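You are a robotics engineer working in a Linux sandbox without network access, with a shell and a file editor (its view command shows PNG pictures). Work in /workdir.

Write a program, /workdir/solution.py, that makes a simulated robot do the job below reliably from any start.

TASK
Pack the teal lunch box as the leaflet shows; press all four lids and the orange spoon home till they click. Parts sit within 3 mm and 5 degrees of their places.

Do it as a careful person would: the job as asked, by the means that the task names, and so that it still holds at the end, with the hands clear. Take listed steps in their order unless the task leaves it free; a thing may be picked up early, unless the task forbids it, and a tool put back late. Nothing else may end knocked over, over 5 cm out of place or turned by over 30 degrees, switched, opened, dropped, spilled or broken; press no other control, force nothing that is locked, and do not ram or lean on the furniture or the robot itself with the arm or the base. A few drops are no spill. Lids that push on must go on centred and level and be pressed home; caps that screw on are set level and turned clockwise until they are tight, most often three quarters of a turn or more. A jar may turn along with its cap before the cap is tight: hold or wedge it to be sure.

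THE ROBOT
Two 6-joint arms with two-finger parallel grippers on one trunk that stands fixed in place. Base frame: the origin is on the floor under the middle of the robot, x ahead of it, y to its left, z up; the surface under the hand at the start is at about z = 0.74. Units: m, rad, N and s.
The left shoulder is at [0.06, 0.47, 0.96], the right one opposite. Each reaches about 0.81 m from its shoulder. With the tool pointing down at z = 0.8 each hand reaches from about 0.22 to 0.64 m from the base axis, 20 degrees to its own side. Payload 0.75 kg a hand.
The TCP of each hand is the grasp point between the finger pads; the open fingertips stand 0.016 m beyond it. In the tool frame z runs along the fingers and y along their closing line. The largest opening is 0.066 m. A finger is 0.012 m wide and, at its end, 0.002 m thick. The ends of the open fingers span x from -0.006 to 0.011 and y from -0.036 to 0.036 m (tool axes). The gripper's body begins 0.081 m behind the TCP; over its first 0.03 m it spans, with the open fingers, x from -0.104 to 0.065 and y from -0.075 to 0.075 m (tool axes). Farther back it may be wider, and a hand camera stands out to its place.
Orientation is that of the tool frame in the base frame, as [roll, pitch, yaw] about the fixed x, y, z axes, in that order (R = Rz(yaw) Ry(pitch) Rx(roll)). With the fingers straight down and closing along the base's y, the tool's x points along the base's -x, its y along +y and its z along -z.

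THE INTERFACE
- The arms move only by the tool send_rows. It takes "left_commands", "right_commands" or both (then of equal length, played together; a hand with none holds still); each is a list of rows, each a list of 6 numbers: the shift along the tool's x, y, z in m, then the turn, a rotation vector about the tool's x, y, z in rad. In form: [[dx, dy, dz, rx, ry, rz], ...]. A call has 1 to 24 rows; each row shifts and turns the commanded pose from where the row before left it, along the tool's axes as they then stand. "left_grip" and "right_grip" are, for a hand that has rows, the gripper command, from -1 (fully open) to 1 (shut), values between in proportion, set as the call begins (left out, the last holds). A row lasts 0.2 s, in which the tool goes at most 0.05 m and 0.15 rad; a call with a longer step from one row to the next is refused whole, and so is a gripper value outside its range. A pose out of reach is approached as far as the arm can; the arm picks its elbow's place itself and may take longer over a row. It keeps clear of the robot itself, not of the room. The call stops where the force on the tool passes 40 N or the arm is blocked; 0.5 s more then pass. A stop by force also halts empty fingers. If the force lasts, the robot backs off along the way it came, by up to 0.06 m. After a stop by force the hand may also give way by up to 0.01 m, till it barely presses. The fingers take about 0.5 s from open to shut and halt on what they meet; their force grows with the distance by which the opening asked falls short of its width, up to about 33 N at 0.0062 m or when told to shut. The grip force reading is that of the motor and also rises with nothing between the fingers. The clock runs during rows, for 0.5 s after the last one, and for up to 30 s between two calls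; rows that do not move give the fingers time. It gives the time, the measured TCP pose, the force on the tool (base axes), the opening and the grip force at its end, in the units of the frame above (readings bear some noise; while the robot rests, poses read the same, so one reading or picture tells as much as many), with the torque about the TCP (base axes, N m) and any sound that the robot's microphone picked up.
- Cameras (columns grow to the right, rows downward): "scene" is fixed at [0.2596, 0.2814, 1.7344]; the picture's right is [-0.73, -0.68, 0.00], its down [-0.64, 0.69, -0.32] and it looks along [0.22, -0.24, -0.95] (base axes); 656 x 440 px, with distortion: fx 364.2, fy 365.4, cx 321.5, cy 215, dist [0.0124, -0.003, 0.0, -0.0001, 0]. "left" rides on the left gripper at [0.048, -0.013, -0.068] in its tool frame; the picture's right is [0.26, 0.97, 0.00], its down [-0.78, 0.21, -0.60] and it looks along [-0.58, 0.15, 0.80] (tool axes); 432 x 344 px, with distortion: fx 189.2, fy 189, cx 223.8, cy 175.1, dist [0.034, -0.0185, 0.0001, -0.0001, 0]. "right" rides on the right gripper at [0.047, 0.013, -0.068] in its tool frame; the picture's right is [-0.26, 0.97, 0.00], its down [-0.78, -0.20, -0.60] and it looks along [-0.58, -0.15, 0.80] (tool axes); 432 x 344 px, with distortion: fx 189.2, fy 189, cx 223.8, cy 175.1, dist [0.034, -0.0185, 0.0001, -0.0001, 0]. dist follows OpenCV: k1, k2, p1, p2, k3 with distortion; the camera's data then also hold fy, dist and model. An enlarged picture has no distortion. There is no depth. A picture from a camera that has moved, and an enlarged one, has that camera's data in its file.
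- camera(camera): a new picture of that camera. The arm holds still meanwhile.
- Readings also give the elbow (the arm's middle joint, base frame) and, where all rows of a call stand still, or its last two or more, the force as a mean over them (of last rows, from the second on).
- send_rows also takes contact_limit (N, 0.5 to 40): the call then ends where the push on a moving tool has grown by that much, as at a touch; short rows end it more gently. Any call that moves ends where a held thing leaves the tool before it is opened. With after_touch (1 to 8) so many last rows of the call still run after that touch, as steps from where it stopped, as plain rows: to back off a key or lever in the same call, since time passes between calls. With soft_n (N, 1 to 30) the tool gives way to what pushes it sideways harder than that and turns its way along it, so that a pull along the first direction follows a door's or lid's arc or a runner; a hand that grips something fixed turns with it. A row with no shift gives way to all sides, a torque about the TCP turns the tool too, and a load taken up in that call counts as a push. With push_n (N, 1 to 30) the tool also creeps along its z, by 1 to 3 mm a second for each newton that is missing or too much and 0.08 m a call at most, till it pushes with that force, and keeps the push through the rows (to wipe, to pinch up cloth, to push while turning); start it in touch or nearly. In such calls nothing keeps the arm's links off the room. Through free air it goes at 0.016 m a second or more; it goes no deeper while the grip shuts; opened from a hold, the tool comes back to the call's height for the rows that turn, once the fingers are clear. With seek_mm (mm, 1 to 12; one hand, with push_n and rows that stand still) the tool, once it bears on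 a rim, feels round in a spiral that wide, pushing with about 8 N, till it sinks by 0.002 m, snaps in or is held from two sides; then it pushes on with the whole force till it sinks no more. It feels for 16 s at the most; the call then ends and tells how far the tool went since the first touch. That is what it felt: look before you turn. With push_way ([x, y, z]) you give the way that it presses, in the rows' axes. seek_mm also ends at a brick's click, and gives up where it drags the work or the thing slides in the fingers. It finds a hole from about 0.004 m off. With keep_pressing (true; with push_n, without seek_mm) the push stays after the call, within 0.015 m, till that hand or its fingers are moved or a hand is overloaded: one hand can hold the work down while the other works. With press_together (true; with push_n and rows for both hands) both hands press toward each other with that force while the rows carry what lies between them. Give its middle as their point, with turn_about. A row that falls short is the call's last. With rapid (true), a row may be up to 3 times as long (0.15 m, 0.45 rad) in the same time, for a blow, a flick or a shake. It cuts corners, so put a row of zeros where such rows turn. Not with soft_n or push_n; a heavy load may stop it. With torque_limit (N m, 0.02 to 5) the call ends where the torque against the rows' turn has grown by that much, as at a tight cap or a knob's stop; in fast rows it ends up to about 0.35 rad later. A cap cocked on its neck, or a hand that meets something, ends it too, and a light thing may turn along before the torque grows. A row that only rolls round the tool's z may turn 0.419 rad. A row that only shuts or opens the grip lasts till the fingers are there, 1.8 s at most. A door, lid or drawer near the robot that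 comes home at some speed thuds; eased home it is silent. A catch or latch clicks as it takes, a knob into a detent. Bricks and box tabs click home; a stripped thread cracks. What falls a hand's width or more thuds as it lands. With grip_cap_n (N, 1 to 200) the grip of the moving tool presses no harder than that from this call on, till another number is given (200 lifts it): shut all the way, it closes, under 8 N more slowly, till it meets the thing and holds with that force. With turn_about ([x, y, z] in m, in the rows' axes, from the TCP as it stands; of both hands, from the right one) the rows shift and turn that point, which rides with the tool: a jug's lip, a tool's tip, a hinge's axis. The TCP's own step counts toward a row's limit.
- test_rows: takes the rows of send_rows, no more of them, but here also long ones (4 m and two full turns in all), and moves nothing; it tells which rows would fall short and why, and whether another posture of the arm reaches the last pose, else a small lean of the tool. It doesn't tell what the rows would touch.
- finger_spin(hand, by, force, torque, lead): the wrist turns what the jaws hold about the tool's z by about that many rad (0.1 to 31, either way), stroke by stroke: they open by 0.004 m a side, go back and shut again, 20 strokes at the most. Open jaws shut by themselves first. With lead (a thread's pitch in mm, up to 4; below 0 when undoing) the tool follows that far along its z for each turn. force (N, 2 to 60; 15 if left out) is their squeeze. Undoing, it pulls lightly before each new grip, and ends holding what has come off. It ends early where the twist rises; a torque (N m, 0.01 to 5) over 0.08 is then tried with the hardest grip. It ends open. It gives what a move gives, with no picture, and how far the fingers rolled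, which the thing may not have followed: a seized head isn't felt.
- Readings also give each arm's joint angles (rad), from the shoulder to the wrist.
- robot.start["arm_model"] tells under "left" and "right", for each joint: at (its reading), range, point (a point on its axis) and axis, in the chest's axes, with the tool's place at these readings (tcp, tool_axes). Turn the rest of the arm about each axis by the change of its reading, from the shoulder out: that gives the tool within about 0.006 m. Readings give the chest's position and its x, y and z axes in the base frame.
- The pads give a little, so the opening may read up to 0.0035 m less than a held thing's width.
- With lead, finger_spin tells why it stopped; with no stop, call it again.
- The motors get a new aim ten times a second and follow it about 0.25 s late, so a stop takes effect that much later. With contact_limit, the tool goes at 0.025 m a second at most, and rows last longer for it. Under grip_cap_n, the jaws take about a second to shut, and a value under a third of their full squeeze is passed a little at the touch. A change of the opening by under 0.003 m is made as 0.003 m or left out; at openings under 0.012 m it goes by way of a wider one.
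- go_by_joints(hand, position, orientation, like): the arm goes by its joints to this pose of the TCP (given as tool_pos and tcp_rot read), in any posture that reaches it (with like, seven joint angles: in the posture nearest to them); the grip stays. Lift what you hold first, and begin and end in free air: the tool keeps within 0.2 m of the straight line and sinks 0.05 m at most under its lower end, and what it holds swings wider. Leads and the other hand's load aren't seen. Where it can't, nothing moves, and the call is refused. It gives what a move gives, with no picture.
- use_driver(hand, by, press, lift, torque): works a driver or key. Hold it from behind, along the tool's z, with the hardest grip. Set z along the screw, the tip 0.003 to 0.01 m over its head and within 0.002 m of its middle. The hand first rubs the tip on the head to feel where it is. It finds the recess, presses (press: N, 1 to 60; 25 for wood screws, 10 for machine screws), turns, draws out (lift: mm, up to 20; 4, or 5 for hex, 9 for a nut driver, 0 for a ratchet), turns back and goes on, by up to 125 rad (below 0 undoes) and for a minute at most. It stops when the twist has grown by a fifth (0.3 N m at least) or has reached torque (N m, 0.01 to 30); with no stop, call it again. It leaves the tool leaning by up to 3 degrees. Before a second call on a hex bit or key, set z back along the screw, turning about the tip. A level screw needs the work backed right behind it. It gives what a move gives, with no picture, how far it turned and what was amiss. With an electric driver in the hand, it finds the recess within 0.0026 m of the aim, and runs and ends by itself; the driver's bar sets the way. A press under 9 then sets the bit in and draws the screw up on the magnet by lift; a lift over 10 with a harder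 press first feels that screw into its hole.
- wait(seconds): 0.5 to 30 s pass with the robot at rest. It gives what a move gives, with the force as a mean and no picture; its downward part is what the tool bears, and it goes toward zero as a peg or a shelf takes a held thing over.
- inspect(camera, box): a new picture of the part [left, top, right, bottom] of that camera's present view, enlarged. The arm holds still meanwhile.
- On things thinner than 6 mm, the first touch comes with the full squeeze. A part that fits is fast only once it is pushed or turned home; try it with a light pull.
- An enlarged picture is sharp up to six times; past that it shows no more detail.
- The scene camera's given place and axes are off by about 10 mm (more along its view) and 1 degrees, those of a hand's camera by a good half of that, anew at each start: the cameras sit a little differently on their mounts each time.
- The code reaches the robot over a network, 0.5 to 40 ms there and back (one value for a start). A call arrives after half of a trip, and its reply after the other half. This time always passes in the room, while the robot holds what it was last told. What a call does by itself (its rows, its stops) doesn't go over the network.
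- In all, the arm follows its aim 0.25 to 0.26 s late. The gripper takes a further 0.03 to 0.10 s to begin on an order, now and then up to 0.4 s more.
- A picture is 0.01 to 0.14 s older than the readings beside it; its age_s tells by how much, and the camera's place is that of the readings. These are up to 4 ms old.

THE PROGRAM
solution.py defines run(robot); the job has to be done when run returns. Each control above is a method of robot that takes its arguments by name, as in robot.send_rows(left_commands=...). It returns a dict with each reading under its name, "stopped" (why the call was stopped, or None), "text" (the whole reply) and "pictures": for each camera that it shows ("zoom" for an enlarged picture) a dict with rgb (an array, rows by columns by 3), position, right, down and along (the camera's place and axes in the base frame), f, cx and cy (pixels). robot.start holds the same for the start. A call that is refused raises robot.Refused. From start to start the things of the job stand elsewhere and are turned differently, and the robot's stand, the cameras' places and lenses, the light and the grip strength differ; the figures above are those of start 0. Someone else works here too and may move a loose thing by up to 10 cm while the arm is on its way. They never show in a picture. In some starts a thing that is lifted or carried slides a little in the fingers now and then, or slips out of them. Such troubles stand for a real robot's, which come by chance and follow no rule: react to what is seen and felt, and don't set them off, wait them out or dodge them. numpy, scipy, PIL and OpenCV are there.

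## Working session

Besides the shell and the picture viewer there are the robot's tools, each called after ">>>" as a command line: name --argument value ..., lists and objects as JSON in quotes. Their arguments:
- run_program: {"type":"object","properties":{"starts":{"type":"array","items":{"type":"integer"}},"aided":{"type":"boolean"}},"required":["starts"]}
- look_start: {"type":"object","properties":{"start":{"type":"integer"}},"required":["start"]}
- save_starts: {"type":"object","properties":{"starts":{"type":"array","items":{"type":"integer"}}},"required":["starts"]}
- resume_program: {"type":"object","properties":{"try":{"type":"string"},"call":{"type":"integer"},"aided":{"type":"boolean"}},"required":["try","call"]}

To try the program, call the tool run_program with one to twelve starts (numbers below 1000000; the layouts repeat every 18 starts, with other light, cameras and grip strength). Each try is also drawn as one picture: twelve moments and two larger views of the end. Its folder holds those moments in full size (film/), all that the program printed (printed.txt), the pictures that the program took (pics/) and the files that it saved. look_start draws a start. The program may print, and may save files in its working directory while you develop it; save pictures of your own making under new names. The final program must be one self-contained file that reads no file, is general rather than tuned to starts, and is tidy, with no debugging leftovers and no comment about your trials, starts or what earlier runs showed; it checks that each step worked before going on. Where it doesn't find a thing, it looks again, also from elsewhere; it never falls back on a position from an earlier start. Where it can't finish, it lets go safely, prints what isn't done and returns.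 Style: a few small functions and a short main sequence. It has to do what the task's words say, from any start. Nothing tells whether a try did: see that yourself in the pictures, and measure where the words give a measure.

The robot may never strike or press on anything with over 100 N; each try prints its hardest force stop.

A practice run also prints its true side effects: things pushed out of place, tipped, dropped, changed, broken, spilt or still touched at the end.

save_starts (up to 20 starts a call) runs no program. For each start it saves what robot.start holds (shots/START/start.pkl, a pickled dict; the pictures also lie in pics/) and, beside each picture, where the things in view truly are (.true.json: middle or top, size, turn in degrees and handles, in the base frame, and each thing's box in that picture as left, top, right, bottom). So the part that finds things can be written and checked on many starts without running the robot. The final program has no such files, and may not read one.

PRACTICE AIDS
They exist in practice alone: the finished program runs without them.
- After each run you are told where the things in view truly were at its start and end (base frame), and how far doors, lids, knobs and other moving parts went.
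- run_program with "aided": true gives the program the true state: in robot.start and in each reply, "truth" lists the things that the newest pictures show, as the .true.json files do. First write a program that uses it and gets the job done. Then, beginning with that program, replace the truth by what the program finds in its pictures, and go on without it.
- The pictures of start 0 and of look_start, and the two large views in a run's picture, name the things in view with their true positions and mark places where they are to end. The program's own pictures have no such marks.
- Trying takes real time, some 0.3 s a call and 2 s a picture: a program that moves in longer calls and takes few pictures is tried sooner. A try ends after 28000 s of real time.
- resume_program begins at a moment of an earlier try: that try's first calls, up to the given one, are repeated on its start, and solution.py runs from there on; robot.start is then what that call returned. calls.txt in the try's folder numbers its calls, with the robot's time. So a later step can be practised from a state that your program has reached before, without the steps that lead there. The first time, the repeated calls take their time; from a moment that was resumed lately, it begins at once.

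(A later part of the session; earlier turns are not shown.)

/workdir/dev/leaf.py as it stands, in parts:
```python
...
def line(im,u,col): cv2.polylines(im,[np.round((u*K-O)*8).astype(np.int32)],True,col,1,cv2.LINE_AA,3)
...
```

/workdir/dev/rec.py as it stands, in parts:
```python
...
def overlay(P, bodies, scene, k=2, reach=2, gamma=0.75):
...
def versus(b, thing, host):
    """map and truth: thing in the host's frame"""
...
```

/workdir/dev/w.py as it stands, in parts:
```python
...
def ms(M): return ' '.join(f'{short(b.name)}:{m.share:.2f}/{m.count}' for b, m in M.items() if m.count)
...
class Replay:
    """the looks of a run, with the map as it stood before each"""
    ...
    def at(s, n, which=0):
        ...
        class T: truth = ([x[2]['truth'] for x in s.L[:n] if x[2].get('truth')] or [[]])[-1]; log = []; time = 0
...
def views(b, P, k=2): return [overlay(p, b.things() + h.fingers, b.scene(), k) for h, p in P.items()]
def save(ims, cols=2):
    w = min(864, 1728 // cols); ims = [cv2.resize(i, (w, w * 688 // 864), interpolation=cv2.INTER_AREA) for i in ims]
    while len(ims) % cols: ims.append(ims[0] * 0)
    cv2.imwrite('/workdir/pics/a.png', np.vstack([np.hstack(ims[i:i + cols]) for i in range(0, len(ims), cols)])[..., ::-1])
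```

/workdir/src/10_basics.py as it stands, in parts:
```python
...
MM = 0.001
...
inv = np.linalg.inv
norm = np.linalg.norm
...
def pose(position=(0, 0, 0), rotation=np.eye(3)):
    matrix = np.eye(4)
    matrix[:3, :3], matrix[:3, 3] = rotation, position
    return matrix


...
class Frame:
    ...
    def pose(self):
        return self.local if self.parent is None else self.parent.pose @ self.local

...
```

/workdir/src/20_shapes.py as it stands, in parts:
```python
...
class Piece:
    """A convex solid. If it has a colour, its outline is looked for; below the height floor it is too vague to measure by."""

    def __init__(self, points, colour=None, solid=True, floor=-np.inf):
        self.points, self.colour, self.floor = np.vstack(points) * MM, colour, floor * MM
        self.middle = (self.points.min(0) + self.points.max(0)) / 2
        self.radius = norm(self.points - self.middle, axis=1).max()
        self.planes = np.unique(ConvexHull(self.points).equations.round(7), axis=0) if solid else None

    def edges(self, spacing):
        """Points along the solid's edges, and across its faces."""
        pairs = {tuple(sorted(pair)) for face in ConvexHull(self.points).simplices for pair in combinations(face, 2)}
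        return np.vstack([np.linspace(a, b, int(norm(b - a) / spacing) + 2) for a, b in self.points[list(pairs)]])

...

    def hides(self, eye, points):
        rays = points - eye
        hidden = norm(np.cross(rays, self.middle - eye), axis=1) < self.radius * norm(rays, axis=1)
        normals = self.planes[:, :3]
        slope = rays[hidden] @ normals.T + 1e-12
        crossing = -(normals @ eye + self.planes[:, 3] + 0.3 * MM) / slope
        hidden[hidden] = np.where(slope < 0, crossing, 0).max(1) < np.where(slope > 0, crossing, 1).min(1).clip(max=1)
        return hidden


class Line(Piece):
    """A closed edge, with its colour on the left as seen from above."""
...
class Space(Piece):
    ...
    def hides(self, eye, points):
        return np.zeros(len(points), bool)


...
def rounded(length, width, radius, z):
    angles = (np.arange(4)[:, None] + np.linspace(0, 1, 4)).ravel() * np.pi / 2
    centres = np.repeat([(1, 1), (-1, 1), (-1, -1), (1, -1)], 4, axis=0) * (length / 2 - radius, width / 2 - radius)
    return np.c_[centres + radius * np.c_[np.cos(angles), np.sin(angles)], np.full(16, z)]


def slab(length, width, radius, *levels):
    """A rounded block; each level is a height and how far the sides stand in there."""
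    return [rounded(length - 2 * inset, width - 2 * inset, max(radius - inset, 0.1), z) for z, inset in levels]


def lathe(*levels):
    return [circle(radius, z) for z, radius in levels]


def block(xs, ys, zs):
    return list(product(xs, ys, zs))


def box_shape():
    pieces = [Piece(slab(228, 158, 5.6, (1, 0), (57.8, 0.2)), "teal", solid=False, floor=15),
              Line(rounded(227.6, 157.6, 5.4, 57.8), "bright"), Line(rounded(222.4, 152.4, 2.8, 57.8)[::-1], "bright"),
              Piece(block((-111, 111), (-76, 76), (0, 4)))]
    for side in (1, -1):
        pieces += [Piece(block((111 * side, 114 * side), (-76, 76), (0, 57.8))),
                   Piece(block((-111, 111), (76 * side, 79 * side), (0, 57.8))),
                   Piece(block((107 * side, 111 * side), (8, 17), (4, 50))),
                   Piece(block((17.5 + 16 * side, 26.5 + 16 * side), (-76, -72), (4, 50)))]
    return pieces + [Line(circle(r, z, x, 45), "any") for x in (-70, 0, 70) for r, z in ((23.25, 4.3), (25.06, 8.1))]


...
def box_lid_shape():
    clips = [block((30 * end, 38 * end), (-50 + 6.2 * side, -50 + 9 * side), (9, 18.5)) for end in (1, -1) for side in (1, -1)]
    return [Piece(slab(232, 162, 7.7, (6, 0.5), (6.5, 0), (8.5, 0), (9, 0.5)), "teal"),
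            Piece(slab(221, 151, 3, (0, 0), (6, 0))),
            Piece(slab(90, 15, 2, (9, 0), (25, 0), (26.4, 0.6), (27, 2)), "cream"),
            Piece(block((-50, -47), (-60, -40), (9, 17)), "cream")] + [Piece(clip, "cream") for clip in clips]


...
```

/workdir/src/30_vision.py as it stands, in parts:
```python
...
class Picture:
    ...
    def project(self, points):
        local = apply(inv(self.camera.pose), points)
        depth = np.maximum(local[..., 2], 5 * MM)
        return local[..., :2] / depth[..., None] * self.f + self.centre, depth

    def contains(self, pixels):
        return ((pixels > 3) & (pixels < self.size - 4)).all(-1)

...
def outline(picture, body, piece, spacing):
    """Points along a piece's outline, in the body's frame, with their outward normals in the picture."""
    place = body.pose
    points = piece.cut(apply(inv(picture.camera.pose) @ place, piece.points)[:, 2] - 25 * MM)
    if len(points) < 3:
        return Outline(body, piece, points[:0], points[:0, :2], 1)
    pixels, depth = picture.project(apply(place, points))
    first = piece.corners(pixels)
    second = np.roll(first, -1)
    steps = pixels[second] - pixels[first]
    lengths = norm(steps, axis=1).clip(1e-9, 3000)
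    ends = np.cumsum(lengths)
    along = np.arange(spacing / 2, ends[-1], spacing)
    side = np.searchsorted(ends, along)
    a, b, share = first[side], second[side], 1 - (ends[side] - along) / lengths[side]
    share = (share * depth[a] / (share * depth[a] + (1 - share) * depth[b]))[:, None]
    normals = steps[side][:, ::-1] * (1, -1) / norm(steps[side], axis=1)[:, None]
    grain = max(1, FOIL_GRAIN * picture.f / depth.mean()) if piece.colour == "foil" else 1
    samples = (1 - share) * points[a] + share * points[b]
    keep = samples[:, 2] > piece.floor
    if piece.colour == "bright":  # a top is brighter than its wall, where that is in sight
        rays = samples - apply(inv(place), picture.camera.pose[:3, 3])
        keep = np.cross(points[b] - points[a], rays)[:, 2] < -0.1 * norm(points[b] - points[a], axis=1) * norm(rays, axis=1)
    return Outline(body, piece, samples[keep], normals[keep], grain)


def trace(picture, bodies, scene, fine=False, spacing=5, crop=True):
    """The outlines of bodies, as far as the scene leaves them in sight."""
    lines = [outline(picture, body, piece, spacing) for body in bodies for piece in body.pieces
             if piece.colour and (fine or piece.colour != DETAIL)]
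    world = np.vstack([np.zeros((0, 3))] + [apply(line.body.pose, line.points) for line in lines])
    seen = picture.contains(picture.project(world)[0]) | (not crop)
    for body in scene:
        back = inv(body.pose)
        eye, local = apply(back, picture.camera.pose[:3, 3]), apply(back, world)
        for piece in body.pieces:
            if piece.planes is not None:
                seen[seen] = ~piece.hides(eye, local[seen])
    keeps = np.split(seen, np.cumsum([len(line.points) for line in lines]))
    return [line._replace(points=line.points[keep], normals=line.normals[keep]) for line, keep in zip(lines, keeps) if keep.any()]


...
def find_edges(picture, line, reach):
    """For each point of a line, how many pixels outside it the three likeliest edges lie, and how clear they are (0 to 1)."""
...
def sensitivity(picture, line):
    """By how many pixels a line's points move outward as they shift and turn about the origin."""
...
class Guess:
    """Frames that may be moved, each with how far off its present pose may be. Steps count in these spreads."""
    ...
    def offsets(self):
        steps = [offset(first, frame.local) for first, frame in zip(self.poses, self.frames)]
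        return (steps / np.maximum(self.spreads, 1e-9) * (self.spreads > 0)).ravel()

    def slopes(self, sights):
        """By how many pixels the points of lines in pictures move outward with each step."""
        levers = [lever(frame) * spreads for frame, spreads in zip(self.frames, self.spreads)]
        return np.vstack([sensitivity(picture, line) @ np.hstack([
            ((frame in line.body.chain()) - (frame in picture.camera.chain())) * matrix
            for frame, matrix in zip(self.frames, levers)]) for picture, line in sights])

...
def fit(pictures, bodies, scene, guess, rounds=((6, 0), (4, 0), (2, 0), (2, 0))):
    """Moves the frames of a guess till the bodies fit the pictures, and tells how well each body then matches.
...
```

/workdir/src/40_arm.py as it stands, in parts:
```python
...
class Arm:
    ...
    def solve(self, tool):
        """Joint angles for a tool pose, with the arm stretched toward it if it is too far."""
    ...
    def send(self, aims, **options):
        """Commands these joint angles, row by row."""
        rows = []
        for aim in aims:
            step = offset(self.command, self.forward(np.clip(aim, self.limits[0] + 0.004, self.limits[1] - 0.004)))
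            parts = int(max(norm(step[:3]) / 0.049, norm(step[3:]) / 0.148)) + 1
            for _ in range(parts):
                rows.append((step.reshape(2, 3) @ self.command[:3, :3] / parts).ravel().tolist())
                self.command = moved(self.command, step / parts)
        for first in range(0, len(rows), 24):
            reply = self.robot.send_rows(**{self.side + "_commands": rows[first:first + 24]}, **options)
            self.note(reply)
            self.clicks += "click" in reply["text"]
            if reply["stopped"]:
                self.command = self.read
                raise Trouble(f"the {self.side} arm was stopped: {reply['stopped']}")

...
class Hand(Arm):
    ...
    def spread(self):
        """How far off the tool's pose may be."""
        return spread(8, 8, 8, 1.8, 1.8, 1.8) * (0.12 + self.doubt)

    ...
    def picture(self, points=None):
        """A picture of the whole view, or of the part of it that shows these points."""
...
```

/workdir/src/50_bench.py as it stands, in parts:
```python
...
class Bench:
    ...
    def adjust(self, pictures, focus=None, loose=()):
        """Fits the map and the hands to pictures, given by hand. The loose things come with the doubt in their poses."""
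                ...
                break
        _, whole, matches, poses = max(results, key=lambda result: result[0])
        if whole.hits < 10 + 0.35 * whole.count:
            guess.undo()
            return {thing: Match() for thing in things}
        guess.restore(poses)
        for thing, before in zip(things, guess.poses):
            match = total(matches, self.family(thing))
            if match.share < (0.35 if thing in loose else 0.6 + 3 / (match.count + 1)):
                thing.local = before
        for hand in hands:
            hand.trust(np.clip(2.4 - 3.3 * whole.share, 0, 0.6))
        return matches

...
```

View /workdir/pics/a.png

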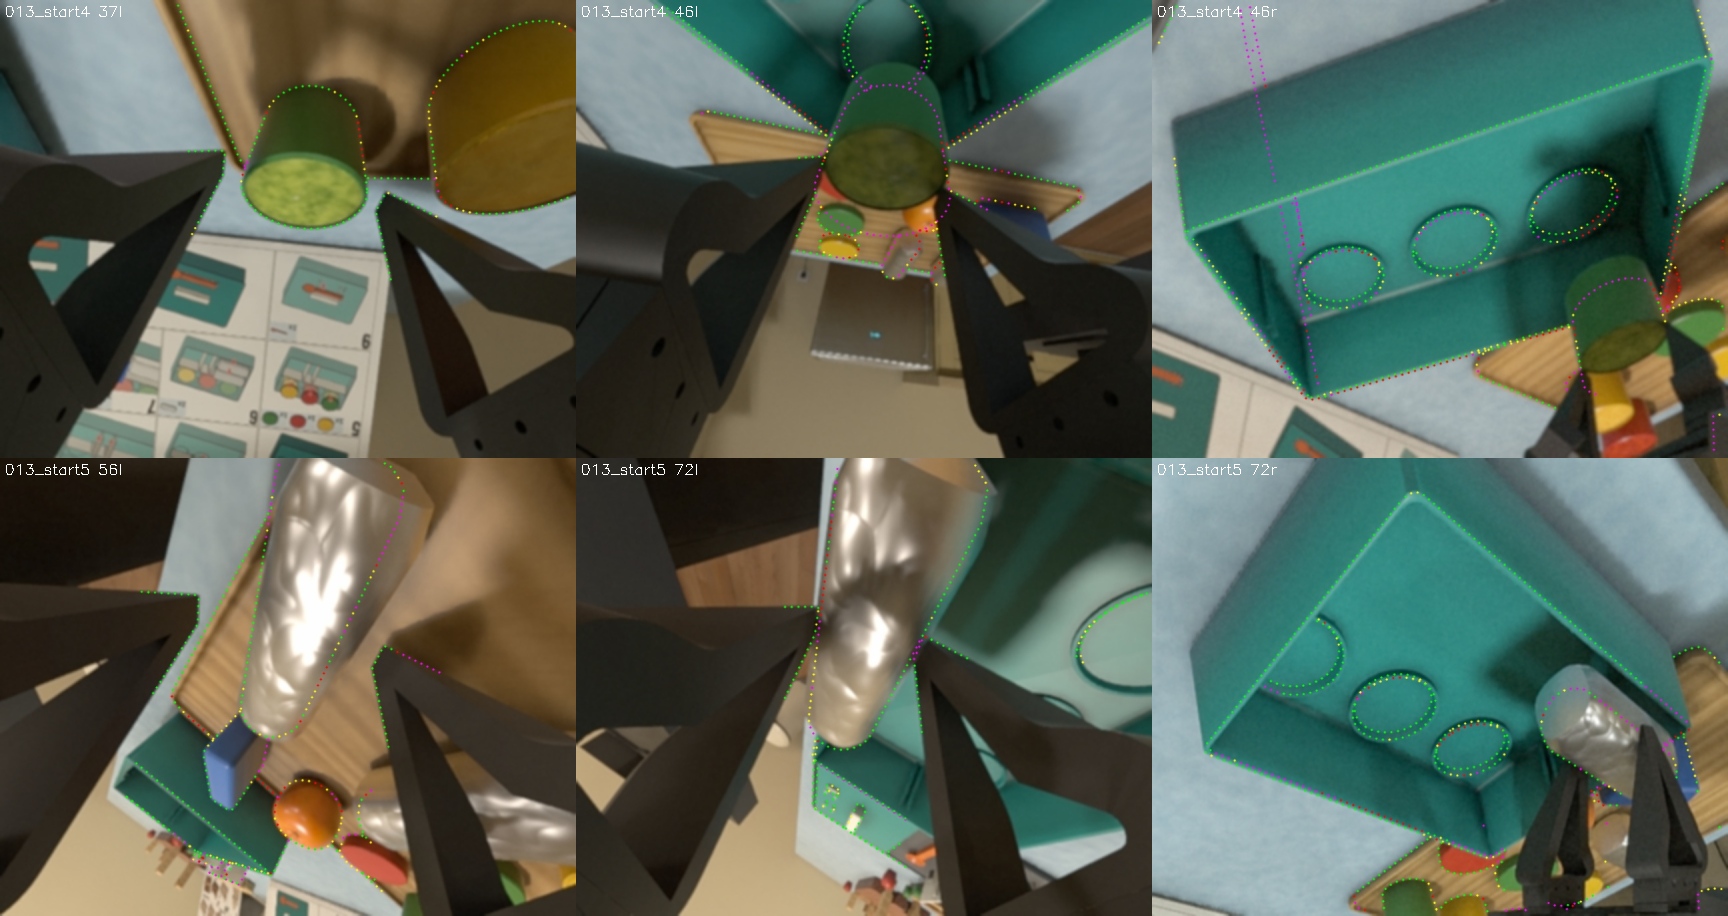

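```bash
cd /workdir
python3 - <<'EOF'
import re
def sub(f, a, b, n=1):
    s=open(f).read(); assert s.count(a)>=1, (f,a); open(f,'w').write(s.replace(a,b) if n==0 else s.replace(a,b,n))
f='src/20_shapes.py'
sub(f,'''    """A convex solid. If it has a colour, its outline is looked for; below the height floor it is too vague to measure by."""

    def __init__(self, points, colour=None, solid=True, floor=-np.inf):
        self.points, self.colour, self.floor = np.vstack(points) * MM, colour, floor * MM
''','''    """A convex solid. If it has a colour, its outline is looked for, from the height floor up.

    Within its halo, the edges of other things can't be told from its own.
    """

    def __init__(self, points, colour=None, solid=True, floor=-np.inf, halo=0):
        self.points, self.colour, self.floor, self.halo = np.vstack(points) * MM, colour, floor * MM, halo * MM
''')
sub(f,'''    def hides(self, eye, points):
        rays = points - eye
        hidden = norm(np.cross(rays, self.middle - eye), axis=1) < self.radius * norm(rays, axis=1)
        normals = self.planes[:, :3]
        slope = rays[hidden] @ normals.T + 1e-12
        crossing = -(normals @ eye + self.planes[:, 3] + 0.3 * MM) / slope
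''','''    def hides(self, eye, points, foreign):
        rays = points - eye
        hidden = norm(np.cross(rays, self.middle - eye), axis=1) < (self.radius + self.halo) * norm(rays, axis=1)
        normals = self.planes[:, :3]
        slope = rays[hidden] @ normals.T + 1e-12
        crossing = -(normals @ eye + self.planes[:, 3] + 0.3 * MM - self.halo * foreign[hidden, None]) / slope
''')
sub(f,'''    def hides(self, eye, points):
        return np.zeros''','''    def hides(self, eye, points, foreign):
        return np.zeros''')
sub(f,'''              Piece(block((-111, 111), (-76, 76), (0, 4)))]
    for side in (1, -1):
        pieces += [Piece(block((111 * side, 114 * side), (-76, 76), (0, 57.8))),
                   Piece(block((-111, 111), (76 * side, 79 * side), (0, 57.8))),
''','''              Line(rounded(227.6, 157.6, 5.4, 0.5), "any"), Piece(block((-111, 111), (-76, 76), (0, 4)))]
    for side in (1, -1):
        pieces += [Piece(block([111 * side], (-77, 77), (0, 57.8)) + block([113.8 * side], (-74, 74), (0, 57.8))),
                   Piece(block((-112, 112), [76 * side], (0, 57.8)) + block((-109, 109), [78.8 * side], (0, 57.8))),
''')
sub(f,'''(8.5, 0), (9, 0.5)), "teal"),''','''(8.5, 0), (9, 0.5)), "teal", halo=2.5),''')
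f='src/30_vision.py'
sub(f,'''    seen = picture.contains(picture.project(world)[0]) | (not crop)
''','''    seen = picture.contains(picture.project(world)[0]) | (not crop)
    owners = np.array([id(line.body) for line in lines for _ in line.points])
''')
sub(f,'''piece.hides(eye, local[seen])''','''piece.hides(eye, local[seen], owners[seen] != id(body))''')
f='src/40_arm.py'
sub(f,'''self.clicks += "click" in reply["text"]''','''self.clicks += any(sound in str(reply.get("heard")) for sound in ("snap", "click"))''')
EOF
./p <<'EOF'
from w import *
import w
R = Replay('013_start15'); ims=[]
for n in (39,63,71):
    b,jobs,P,focus,loose = R.at(n)
    for j in jobs[2:3]: j.thing.found=False
    M=b.adjust(P,focus,loose); print(n, ms(M), w.versus(b,jobs[13].thing,b.box) if n>60 else '')
    ims.append(views(b,P)[0])
R = Replay('013_start2')
for n in (56,):
    b,jobs,P,focus,loose = R.at(n)
    M=b.adjust(P,focus,loose); print(n, ms(M), w.versus(b,jobs[13].thing,b.box))
    ims.append(views(b,P)[0])
save(ims)
EOF
```

```text
39 tealunbox:0.79/260 redpotlid:0.05/16 man:0.83/20 boa:0.90/37 tra:0.94/58 
63 tealunbox:0.32/135 shodiv:0.00/22 greguapot:0.50/4 man:0.81/17 lunboxlid:0.64/418 oraspo:0.64/10 boa:0.89/32 tra:0.75/12 fin:0.70/23 fin:0.79/15 true [-3.59  4.6  56.  ] yaw -2 tilt [3] map-true [-0.76  2.56 -0.23]
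71 tealunbox:0.81/17 londiv:0.00/1 shodiv:0.00/29 redpotlid:0.23/18 man:0.83/19 lunboxlid:0.65/404 oraspo:0.79/15 boa:0.90/36 tra:0.72/14 fin:0.54/20 fin:0.79/15 true [ 0.37 -2.98 47.  ] yaw -0 tilt [0] map-true [ 0.36 -0.53 -0.98]
56 tealunbox:0.48/137 londiv:0.00/6 foibur:0.42/8 lunboxlid:0.63/422 oraspo:0.33/8 boa:0.59/18 tra:0.71/37 fin:0.76/29 fin:0.65/22 true [ 5.12  6.91 54.  ] yaw -0 tilt [1] map-true [-0.01  0.8   1.58]
```

View /workdir/pics/a.png

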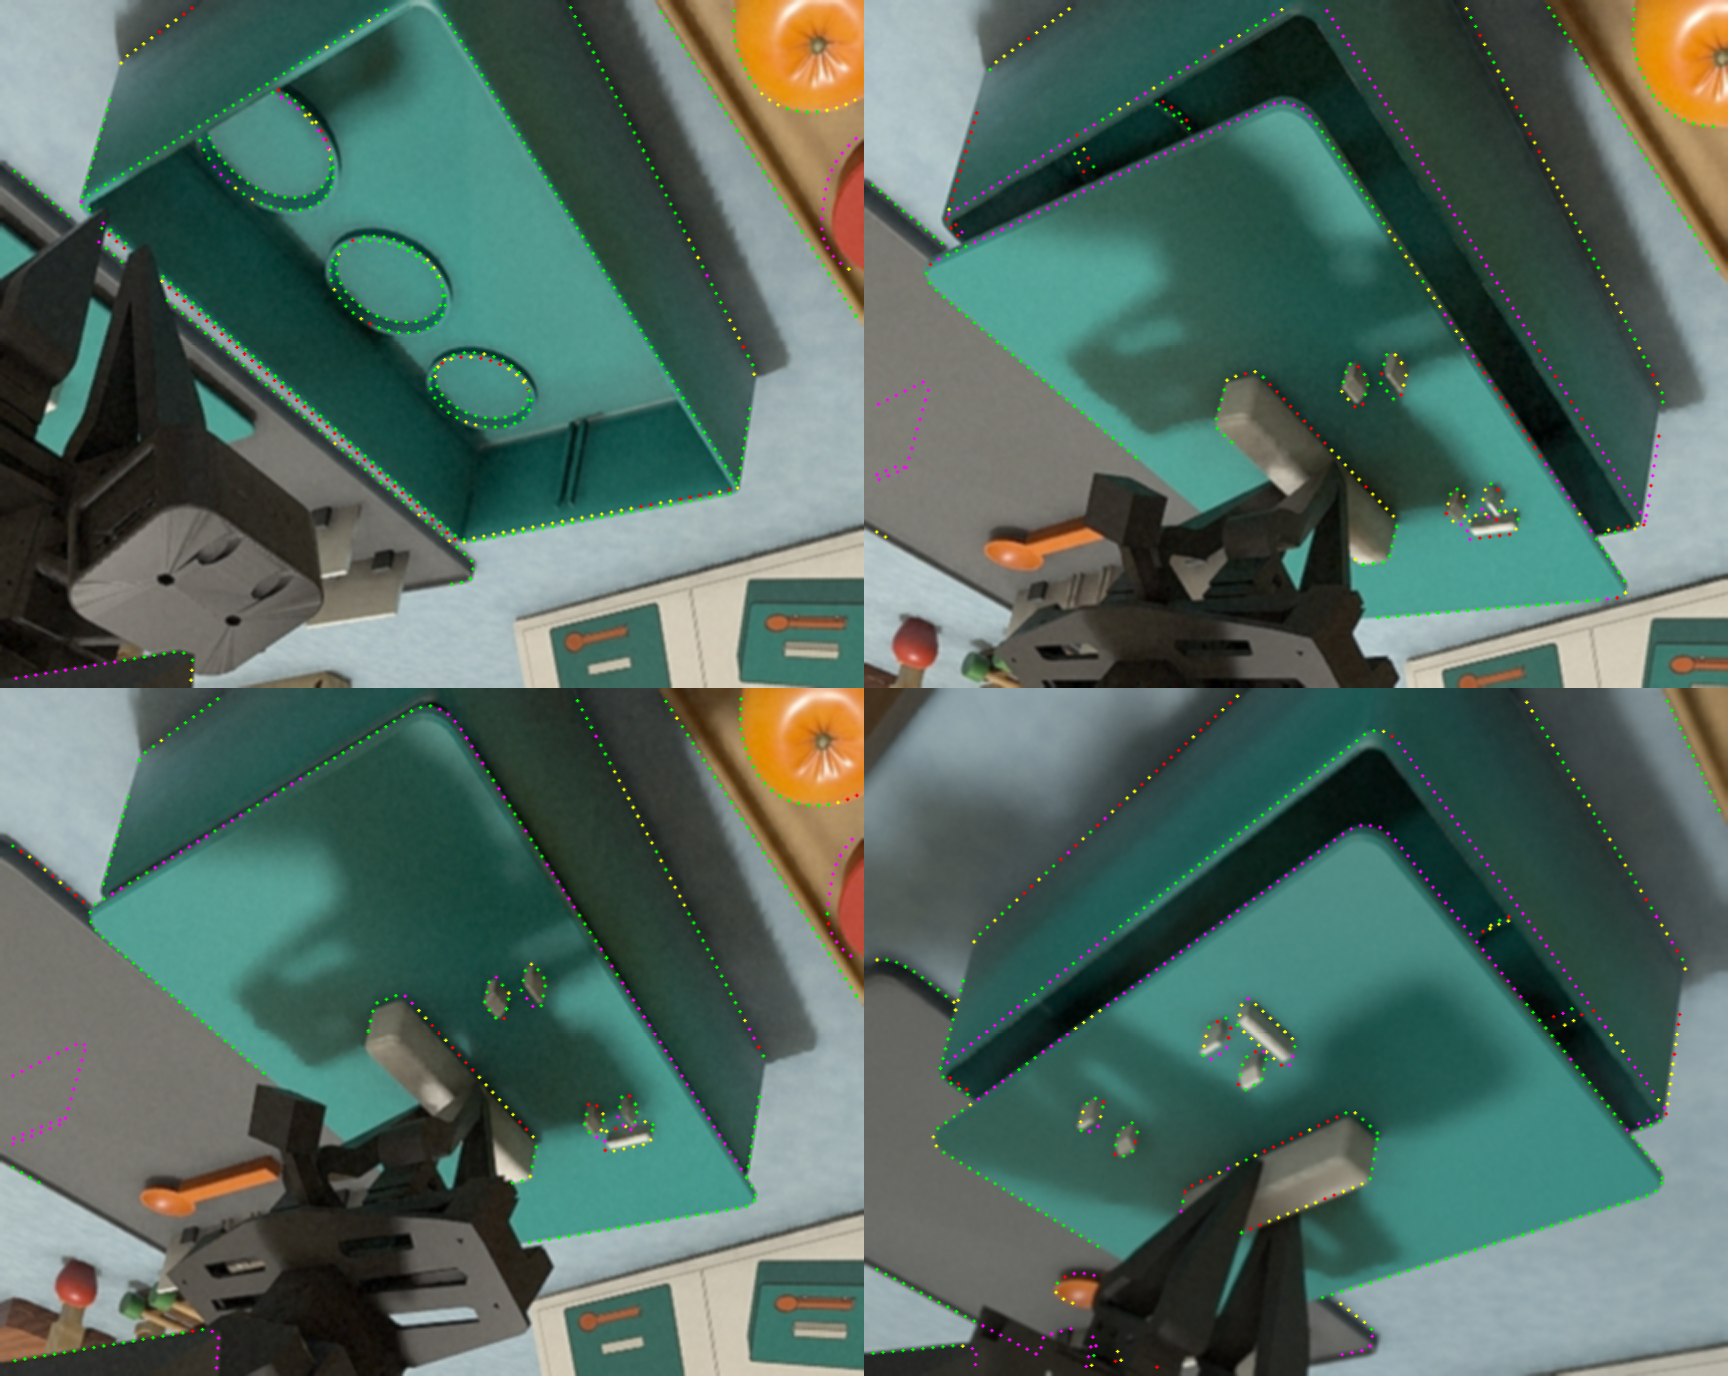

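```bash
cd /workdir; python3 - <<'EOF'
def sub(f, a, b, n=1):
    s=open(f).read(); assert s.count(a)>=1, (f,a); open(f,'w').write(s.replace(a,b) if n==0 else s.replace(a,b,n))
f='src/30_vision.py'
sub(f,'''    lengths = norm(steps, axis=1).clip(1e-9, 3000)
    ends''','''    lengths = norm(steps, axis=1).clip(1e-9, 3000)
    lengths = np.minimum(lengths, np.sqrt(50 * lengths))  # a long edge tells little more than a short one
    ends''')
f='src/20_shapes.py'
sub(f,'''            Piece(slab(221, 151, 3, (0, 0), (6, 0))),''','''            Line(rounded(231.5, 161.5, 7.5, 8.8), "bright"), Piece(slab(221, 151, 3, (0, 0), (6, 0))),''')
f='src/50_bench.py'
sub(f,'(0.35 if thing in loose','(0.25 if thing in loose')
EOF
cat > dev/geo.py <<'EOF'
# refine shape parameters: per-picture free pose, shared parameters (linearised, robust)
from w import *
def refine(make, p0, sights, prior=spread(3,3,3,1,1,1), iters=5, sig=2.0, reach=3, verbose=True):
    """make(**p)->pieces; sights: list of (body, [pictures], scene)"""
    names=list(p0); p=dict(p0)
    for it in range(iters):
        pieces=make(**p); alt=[make(**{**p,k:p[k]+0.1}) for k in names]
        H=np.eye(len(names))/sig**2; g=-np.array([p[k]-p0[k] for k in names])/sig**2; hits=cnt=0
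        for body,pics,scene in sights:
            body.pieces=pieces
            G=Guess({body:prior}); m=fit(pics,[body],scene,G,((3,0),(2,0)))[body]; hits+=m.hits; cnt+=m.count
            S=[(P,l) for P in pics for l in trace(P,[body],scene,fine=True)]
            if not S: continue
            e,c=map(np.vstack,zip(*(find_edges(*s,reach) for s in S))); j=(np.abs(e)+99*(c==0)).argmin(1); e,c=e[np.arange(len(j)),j],c[np.arange(len(j)),j]
            A=G.slopes(S); B=[]
            for P,l in S:
                k=pieces.index(l.piece); V=l.piece.points
                # each sample lies between two vertices: find them
                i0,i1=np.triu_indices(len(V),1); d=V[i1]-V[i0]; L=(d*d).sum(1)+1e-14
                if len(i0)>4000:
                    near=norm(l.points[:,None]-V,axis=2).argmin(1); dV=np.array([(a[k].points-V)[near] for a in alt])
                else:
                    t=np.clip(((l.points[:,None]-V[i0])*d).sum(2)/L,0,1); dist=norm(V[i0]+t[...,None]*d-l.points[:,None],axis=2)+1e-4*np.sqrt(L); b=dist.argmin(1); t=t[np.arange(len(b)),b][:,None]
                    dV=np.array([(a[k].points-V)[i0[b]]*(1-t)+(a[k].points-V)[i1[b]]*t for a in alt])
                B.append(np.einsum('pnk,nk->np',dV@body.pose[:3,:3].T,sensitivity(P,l)[:,:3])/0.1)
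            B=np.vstack(B); w=c/(1+(e/1.2)**2)**2
            Haa=(A.T*w)@A+np.eye(6); Hab=(A.T*w)@B; K=np.linalg.solve(Haa,Hab)
            H+=(B.T*w)@B-Hab.T@K; g+=(B.T*w)@e-K.T@((A.T*w)@e-G.offsets())
        d=np.linalg.solve(H,g); p={k:p[k]+1.3*x for k,x in zip(names,d)}
        if verbose: print(it,f'{hits/cnt:.3f}',{k:round(float(v),2) for k,v in p.items()})
    print('sd',dict(zip(names,np.sqrt(np.diag(inv(H))).round(2).tolist())))
    return p
def gather(runs,index,held=None,minshare=0.4,every=1,limit=40):
    out=[]
    for run in runs:
        R=Replay(run); seen=[]
        for e in R.S:
            if e[0] in seen: continue
            seen.append(e[0])
            if e[1] is None: continue
            b,jobs,P,focus,loose=R.at(e[0]); 
            for k in np.atleast_1d(index):
                t=jobs[k].thing
                if e[1]!=t.name or not t.found: continue
                if focus is not t and t.parent is not jobs[k].hand.tool: continue
                if len(seen)%every: continue
                M=b.adjust(P,focus,loose)
                if M[t].share>minshare: out.append((t,list(P.values()),b.scene(),b,jobs,run,e[0]))
    print(len(out),'looks'); return out[:limit]
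EOF
./p <<'EOF'
from geo import *
S=gather(['013_start15','013_start2'],13,every=2)
def make(W=162,zb=6,zt=8.8,hl=90,hw=15,hz=27,hr=2,c0=30,c1=38,cy=-50,ci=6.2,co=9,cz=18.5,s0=-50,s1=-47,sw=10,sz=17):
    clips = [block((c0 * end, c1 * end), (cy + ci * side, cy + co * side), (9, cz)) for end in (1, -1) for side in (1, -1)]
    return [Piece(slab(232, W, 7.7, (zb, 0.5), (zb+.5, 0), (8.5, 0), (9, 0.5)), "teal", halo=2.5),Line(rounded(231.5, W-.5, 7.5, zt), "bright"),
            Piece(slab(221, 151, 3, (0, 0), (6, 0))),
            Piece(slab(hl, hw, hr, (9, 0), (hz-2, 0), (hz-.6, 0.6), (hz, 1.8)), "cream"),
            Piece(block((s0, s1), (cy-sw, cy+sw), (9, sz)), "cream")] + [Piece(clip, "cream") for clip in clips]
import inspect
p0={k:v.default for k,v in inspect.signature(make).parameters.items()}
p=refine(make,p0,[s[:3] for s in S],iters=6)
ims=[]
for s in (S[0],S[3],S[len(S)//2+2],S[-1]):
    ims.append(overlay(s[1][-1],[s[0]],s[2]))
save(ims)
EOF
```

```text
10 looks
0 0.641 {'W': 161.73, 'zb': 6.08, 'zt': 8.6, 'hl': 89.71, 'hw': 15.25, 'hz': 27.15, 'hr': 2.16, 'c0': 29.98, 'c1': 37.82, 'cy': -50.01, 'ci': 6.35, 'co': 9.1, 'cz': 18.11, 's0': -50.43, 's1': -47.41, 'sw': 9.41, 'sz': 16.55}
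1 0.672 {'W': 161.5, 'zb': 6.14, 'zt': 8.44, 'hl': 89.6, 'hw': 15.45, 'hz': 27.12, 'hr': 2.3, 'c0': 29.96, 'c1': 37.71, 'cy': -49.99, 'ci': 6.35, 'co': 9.23, 'cz': 17.77, 's0': -50.62, 's1': -47.24, 'sw': 9.15, 'sz': 16.36}
2 0.681 {'W': 161.3, 'zb': 6.16, 'zt': 8.34, 'hl': 89.59, 'hw': 15.69, 'hz': 27.06, 'hr': 2.41, 'c0': 30.0, 'c1': 37.62, 'cy': -49.92, 'ci': 6.32, 'co': 9.31, 'cz': 17.6, 's0': -50.65, 's1': -47.19, 'sw': 9.02, 'sz': 16.29}
3 0.689 {'W': 161.11, 'zb': 6.2, 'zt': 8.28, 'hl': 89.54, 'hw': 15.95, 'hz': 27.01, 'hr': 2.47, 'c0': 30.03, 'c1': 37.57, 'cy': -49.82, 'ci': 6.31, 'co': 9.35, 'cz': 17.51, 's0': -50.65, 's1': -47.12, 'sw': 9.01, 'sz': 16.23}
4 0.709 {'W': 161.09, 'zb': 6.3, 'zt': 8.28, 'hl': 89.49, 'hw': 16.1, 'hz': 27.02, 'hr': 2.52, 'c0': 30.03, 'c1': 37.55, 'cy': -49.77, 'ci': 6.31, 'co': 9.37, 'cz': 17.49, 's0': -50.61, 's1': -47.03, 'sw': 9.0, 'sz': 16.21}
5 0.715 {'W': 161.1, 'zb': 6.42, 'zt': 8.28, 'hl': 89.44, 'hw': 16.12, 'hz': 27.06, 'hr': 2.5, 'c0': 30.04, 'c1': 37.53, 'cy': -49.75, 'ci': 6.31, 'co': 9.37, 'cz': 17.5, 's0': -50.61, 's1': -46.94, 'sw': 8.99, 'sz': 16.14}
sd {'W': 0.17, 'zb': 0.2, 'zt': 0.15, 'hl': 0.14, 'hw': 0.06, 'hz': 0.12, 'hr': 0.16, 'c0': 0.08, 'c1': 0.07, 'cy': 0.05, 'ci': 0.05, 'co': 0.04, 'cz': 0.09, 's0': 0.19, 's1': 0.25, 'sw': 0.15, 'sz': 0.23}
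```

View /workdir/pics/a.png

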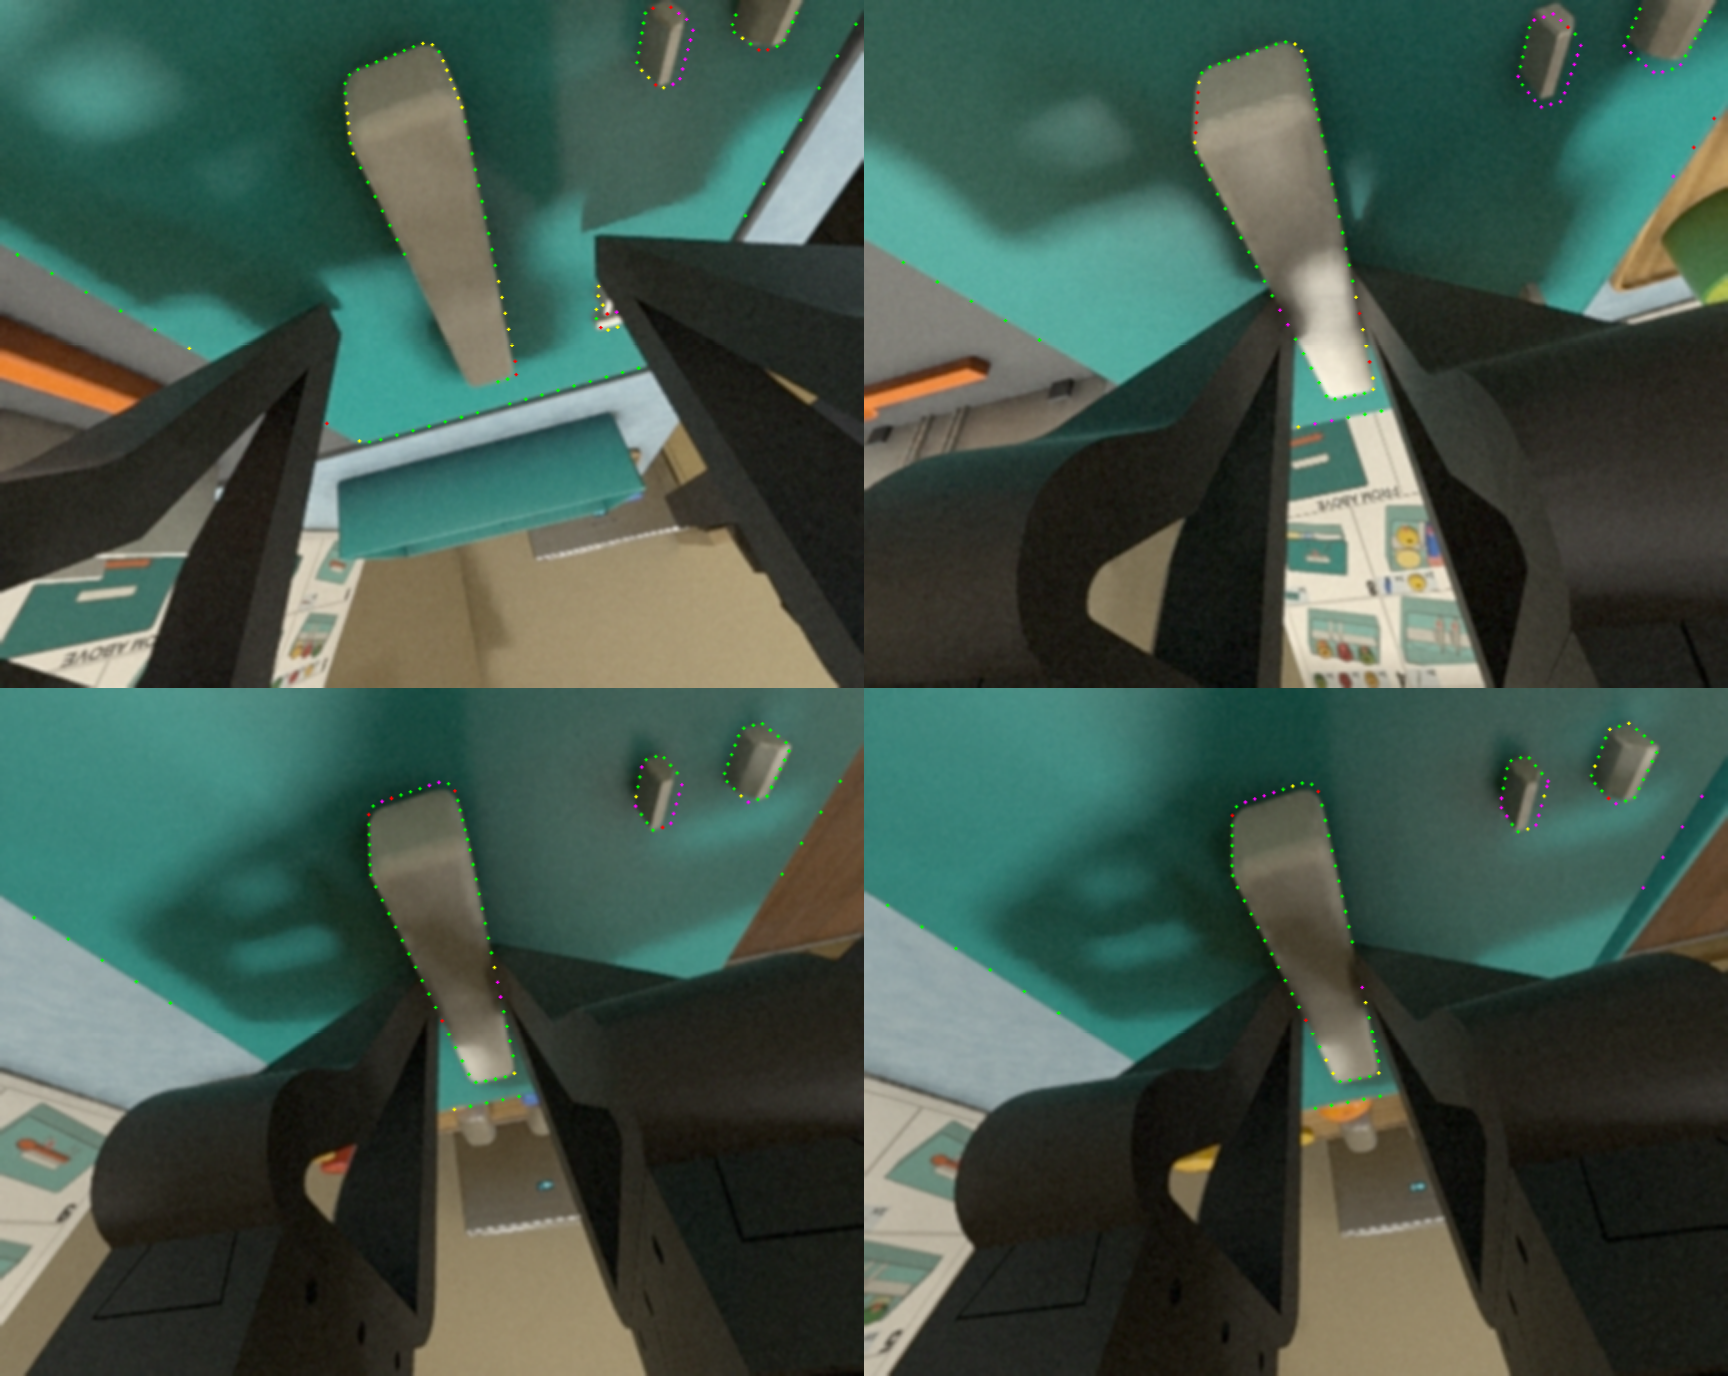

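```bash
cd /workdir; sed -i 's|lengths = np.minimum(lengths, np.sqrt(50 \* lengths))  #|lengths *= np.sqrt(50 / lengths).clip(0.5, 1)  #|' src/30_vision.py; grep -n "a long edge" src/30_vision.py
./p <<'EOF'
from geo import *
import inspect, copy
def split(S):
    out=[]
    for s in S:
        for P in s[1]:
            t=copy.copy(s[0]); out.append((t,[P],[t if x is s[0] else x for x in s[2]]))
    return out
S=gather(['013_start15','013_start2'],13,every=2)
def make(zb=6.3,zt=8.4,hl=90,hw=16,hz=27,hr=2.5,hb=1.8,cx=34,cl=8,cy=-50,cc=7.8,ct=3,cz=18,cb=.7,sx=-48.8,st=3,sw=18,sz=16.3):
    clips = [np.vstack(slab(cl,ct,.8,(9,0),(cz-cb,0),(cz,cb)))+(cx*end,cy+cc*side,0) for end in (1, -1) for side in (1, -1)]
    return [Piece(slab(232, 162, 7.7, (zb, 0.7), (zb+.7, 0), (8.3, 0), (9, 0.7)), "teal", halo=2.5),Line(rounded(231.5, 161.5, 7.5, zt), "bright"),
            Piece(slab(221, 151, 3, (0, 0), (6, 0))),
            Piece(slab(hl, hw, hr, (9, 0), (hz-hb, 0), (hz-.3*hb, .3*hb), (hz, hb)), "cream"),
            Piece(np.vstack(slab(st,sw,.8,(9,0),(sz-cb,0),(sz,cb)))+(sx,cy,0), "cream")] + [Piece(clip, "cream") for clip in clips]
p0={k:v.default for k,v in inspect.signature(make).parameters.items()}
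T=split(S)
p=refine(make,p0,T,iters=5,prior=spread(4,4,4,2,2,2))
S=gather(['013_start15','013_start2'],14,every=1,limit=14)
def make(x0=-66.5,x1=26,hw=12,hz=10,b=.8,bx=45.5,a=21,bb=16,top=10.5,r0=4,r1=8.5,r2=12.5,r3=15.3):
    bowl = np.vstack(lathe((0, r0), (1.5, r1), (4, r2), (7.5, r3), (top, bb))) * (a / bb, 1, 1) + (bx, 0, 0)
    return [Piece(np.vstack(slab(x1-x0,hw,1,(0,b),(b,0),(hz-b,0),(hz,b)))+((x0+x1)/2,0,0), "orange"), Piece(bowl, "orange")]
p0={k:v.default for k,v in inspect.signature(make).parameters.items()}
U_=split(S); p=refine(make,p0,U_,iters=4,prior=spread(2,2,2,1,1,1),sig=1)
save([overlay(s[1][0],[s[0]],s[2]) for s in (T[0],T[-1],U_[1],U_[5],U_[4],U_[-1])],3)
EOF
```

```text
69:    lengths *= np.sqrt(50 / lengths).clip(0.5, 1)  # a long edge tells little more than a short one
10 looks
0 0.712 {'zb': 5.71, 'zt': 7.61, 'hl': 89.61, 'hw': 16.56, 'hz': 28.63, 'hr': 3.05, 'hb': 4.9, 'cx': 34.05, 'cl': 7.77, 'cy': -50.15, 'cc': 7.86, 'ct': 3.37, 'cz': 17.31, 'cb': 0.25, 'sx': -48.97, 'st': 3.68, 'sw': 18.23, 'sz': 15.64}
1 0.748 {'zb': 5.56, 'zt': 7.21, 'hl': 89.43, 'hw': 16.62, 'hz': 28.69, 'hr': 2.99, 'hb': 5.07, 'cx': 34.13, 'cl': 7.69, 'cy': -50.19, 'cc': 7.87, 'ct': 3.45, 'cz': 16.34, 'cb': -0.71, 'sx': -49.13, 'st': 4.36, 'sw': 18.29, 'sz': 14.67}
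2 0.737 {'zb': 5.77, 'zt': 6.87, 'hl': 89.29, 'hw': 16.65, 'hz': 28.8, 'hr': 2.93, 'hb': 5.3, 'cx': 34.19, 'cl': 7.78, 'cy': -50.2, 'cc': 7.84, 'ct': 3.48, 'cz': 16.69, 'cb': -0.33, 'sx': -49.18, 'st': 4.58, 'sw': 18.34, 'sz': 14.82}
3 0.747 {'zb': 5.64, 'zt': 6.48, 'hl': 89.03, 'hw': 16.72, 'hz': 28.91, 'hr': 2.88, 'hb': 5.58, 'cx': 34.24, 'cl': 8.06, 'cy': -50.28, 'cc': 7.86, 'ct': 3.63, 'cz': 16.86, 'cb': -0.02, 'sx': -49.26, 'st': 4.79, 'sw': 18.45, 'sz': 14.92}
4 0.771 {'zb': 5.46, 'zt': 6.1, 'hl': 88.95, 'hw': 16.77, 'hz': 28.97, 'hr': 2.88, 'hb': 5.8, 'cx': 34.32, 'cl': 8.15, 'cy': -50.38, 'cc': 7.89, 'ct': 3.74, 'cz': 16.82, 'cb': 0.1, 'sx': -49.3, 'st': 4.88, 'sw': 18.49, 'sz': 14.94}
sd {'zb': 0.25, 'zt': 0.21, 'hl': 0.22, 'hw': 0.09, 'hz': 0.28, 'hr': 0.17, 'hb': 0.48, 'cx': 0.09, 'cl': 0.09, 'cy': 0.06, 'cc': 0.03, 'ct': 0.09, 'cz': 0.09, 'cb': 0.08, 'sx': 0.15, 'st': 0.34, 'sw': 0.33, 'sz': 0.23}
11 looks
0 0.823 {'x0': -66.44, 'x1': 25.41, 'hw': 12.23, 'hz': 9.88, 'b': 0.65, 'bx': 45.44, 'a': 21.49, 'bb': 16.04, 'top': 9.67, 'r0': 4.0, 'r1': 8.5, 'r2': 12.03, 'r3': 15.06}
1 0.847 {'x0': -66.11, 'x1': 25.34, 'hw': 12.24, 'hz': 9.99, 'b': 0.64, 'bx': 45.71, 'a': 21.87, 'bb': 16.1, 'top': 9.29, 'r0': 4.0, 'r1': 8.5, 'r2': 11.74, 'r3': 14.92}
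2 0.904 {'x0': -66.27, 'x1': 25.23, 'hw': 12.24, 'hz': 10.04, 'b': 0.66, 'bx': 45.73, 'a': 21.95, 'bb': 16.03, 'top': 9.25, 'r0': 4.0, 'r1': 8.28, 'r2': 11.59, 'r3': 14.82}
3 0.912 {'x0': -66.12, 'x1': 25.28, 'hw': 12.21, 'hz': 10.1, 'b': 0.67, 'bx': 45.79, 'a': 21.97, 'bb': 15.97, 'top': 9.23, 'r0': 4.0, 'r1': 8.17, 'r2': 11.59, 'r3': 14.89}
sd {'x0': 0.57, 'x1': 0.51, 'hw': 0.09, 'hz': 0.53, 'b': 0.29, 'bx': 0.43, 'a': 0.21, 'bb': 0.11, 'top': 0.3, 'r0': 1.0, 'r1': 0.5, 'r2': 0.35, 'r3': 0.32}
```

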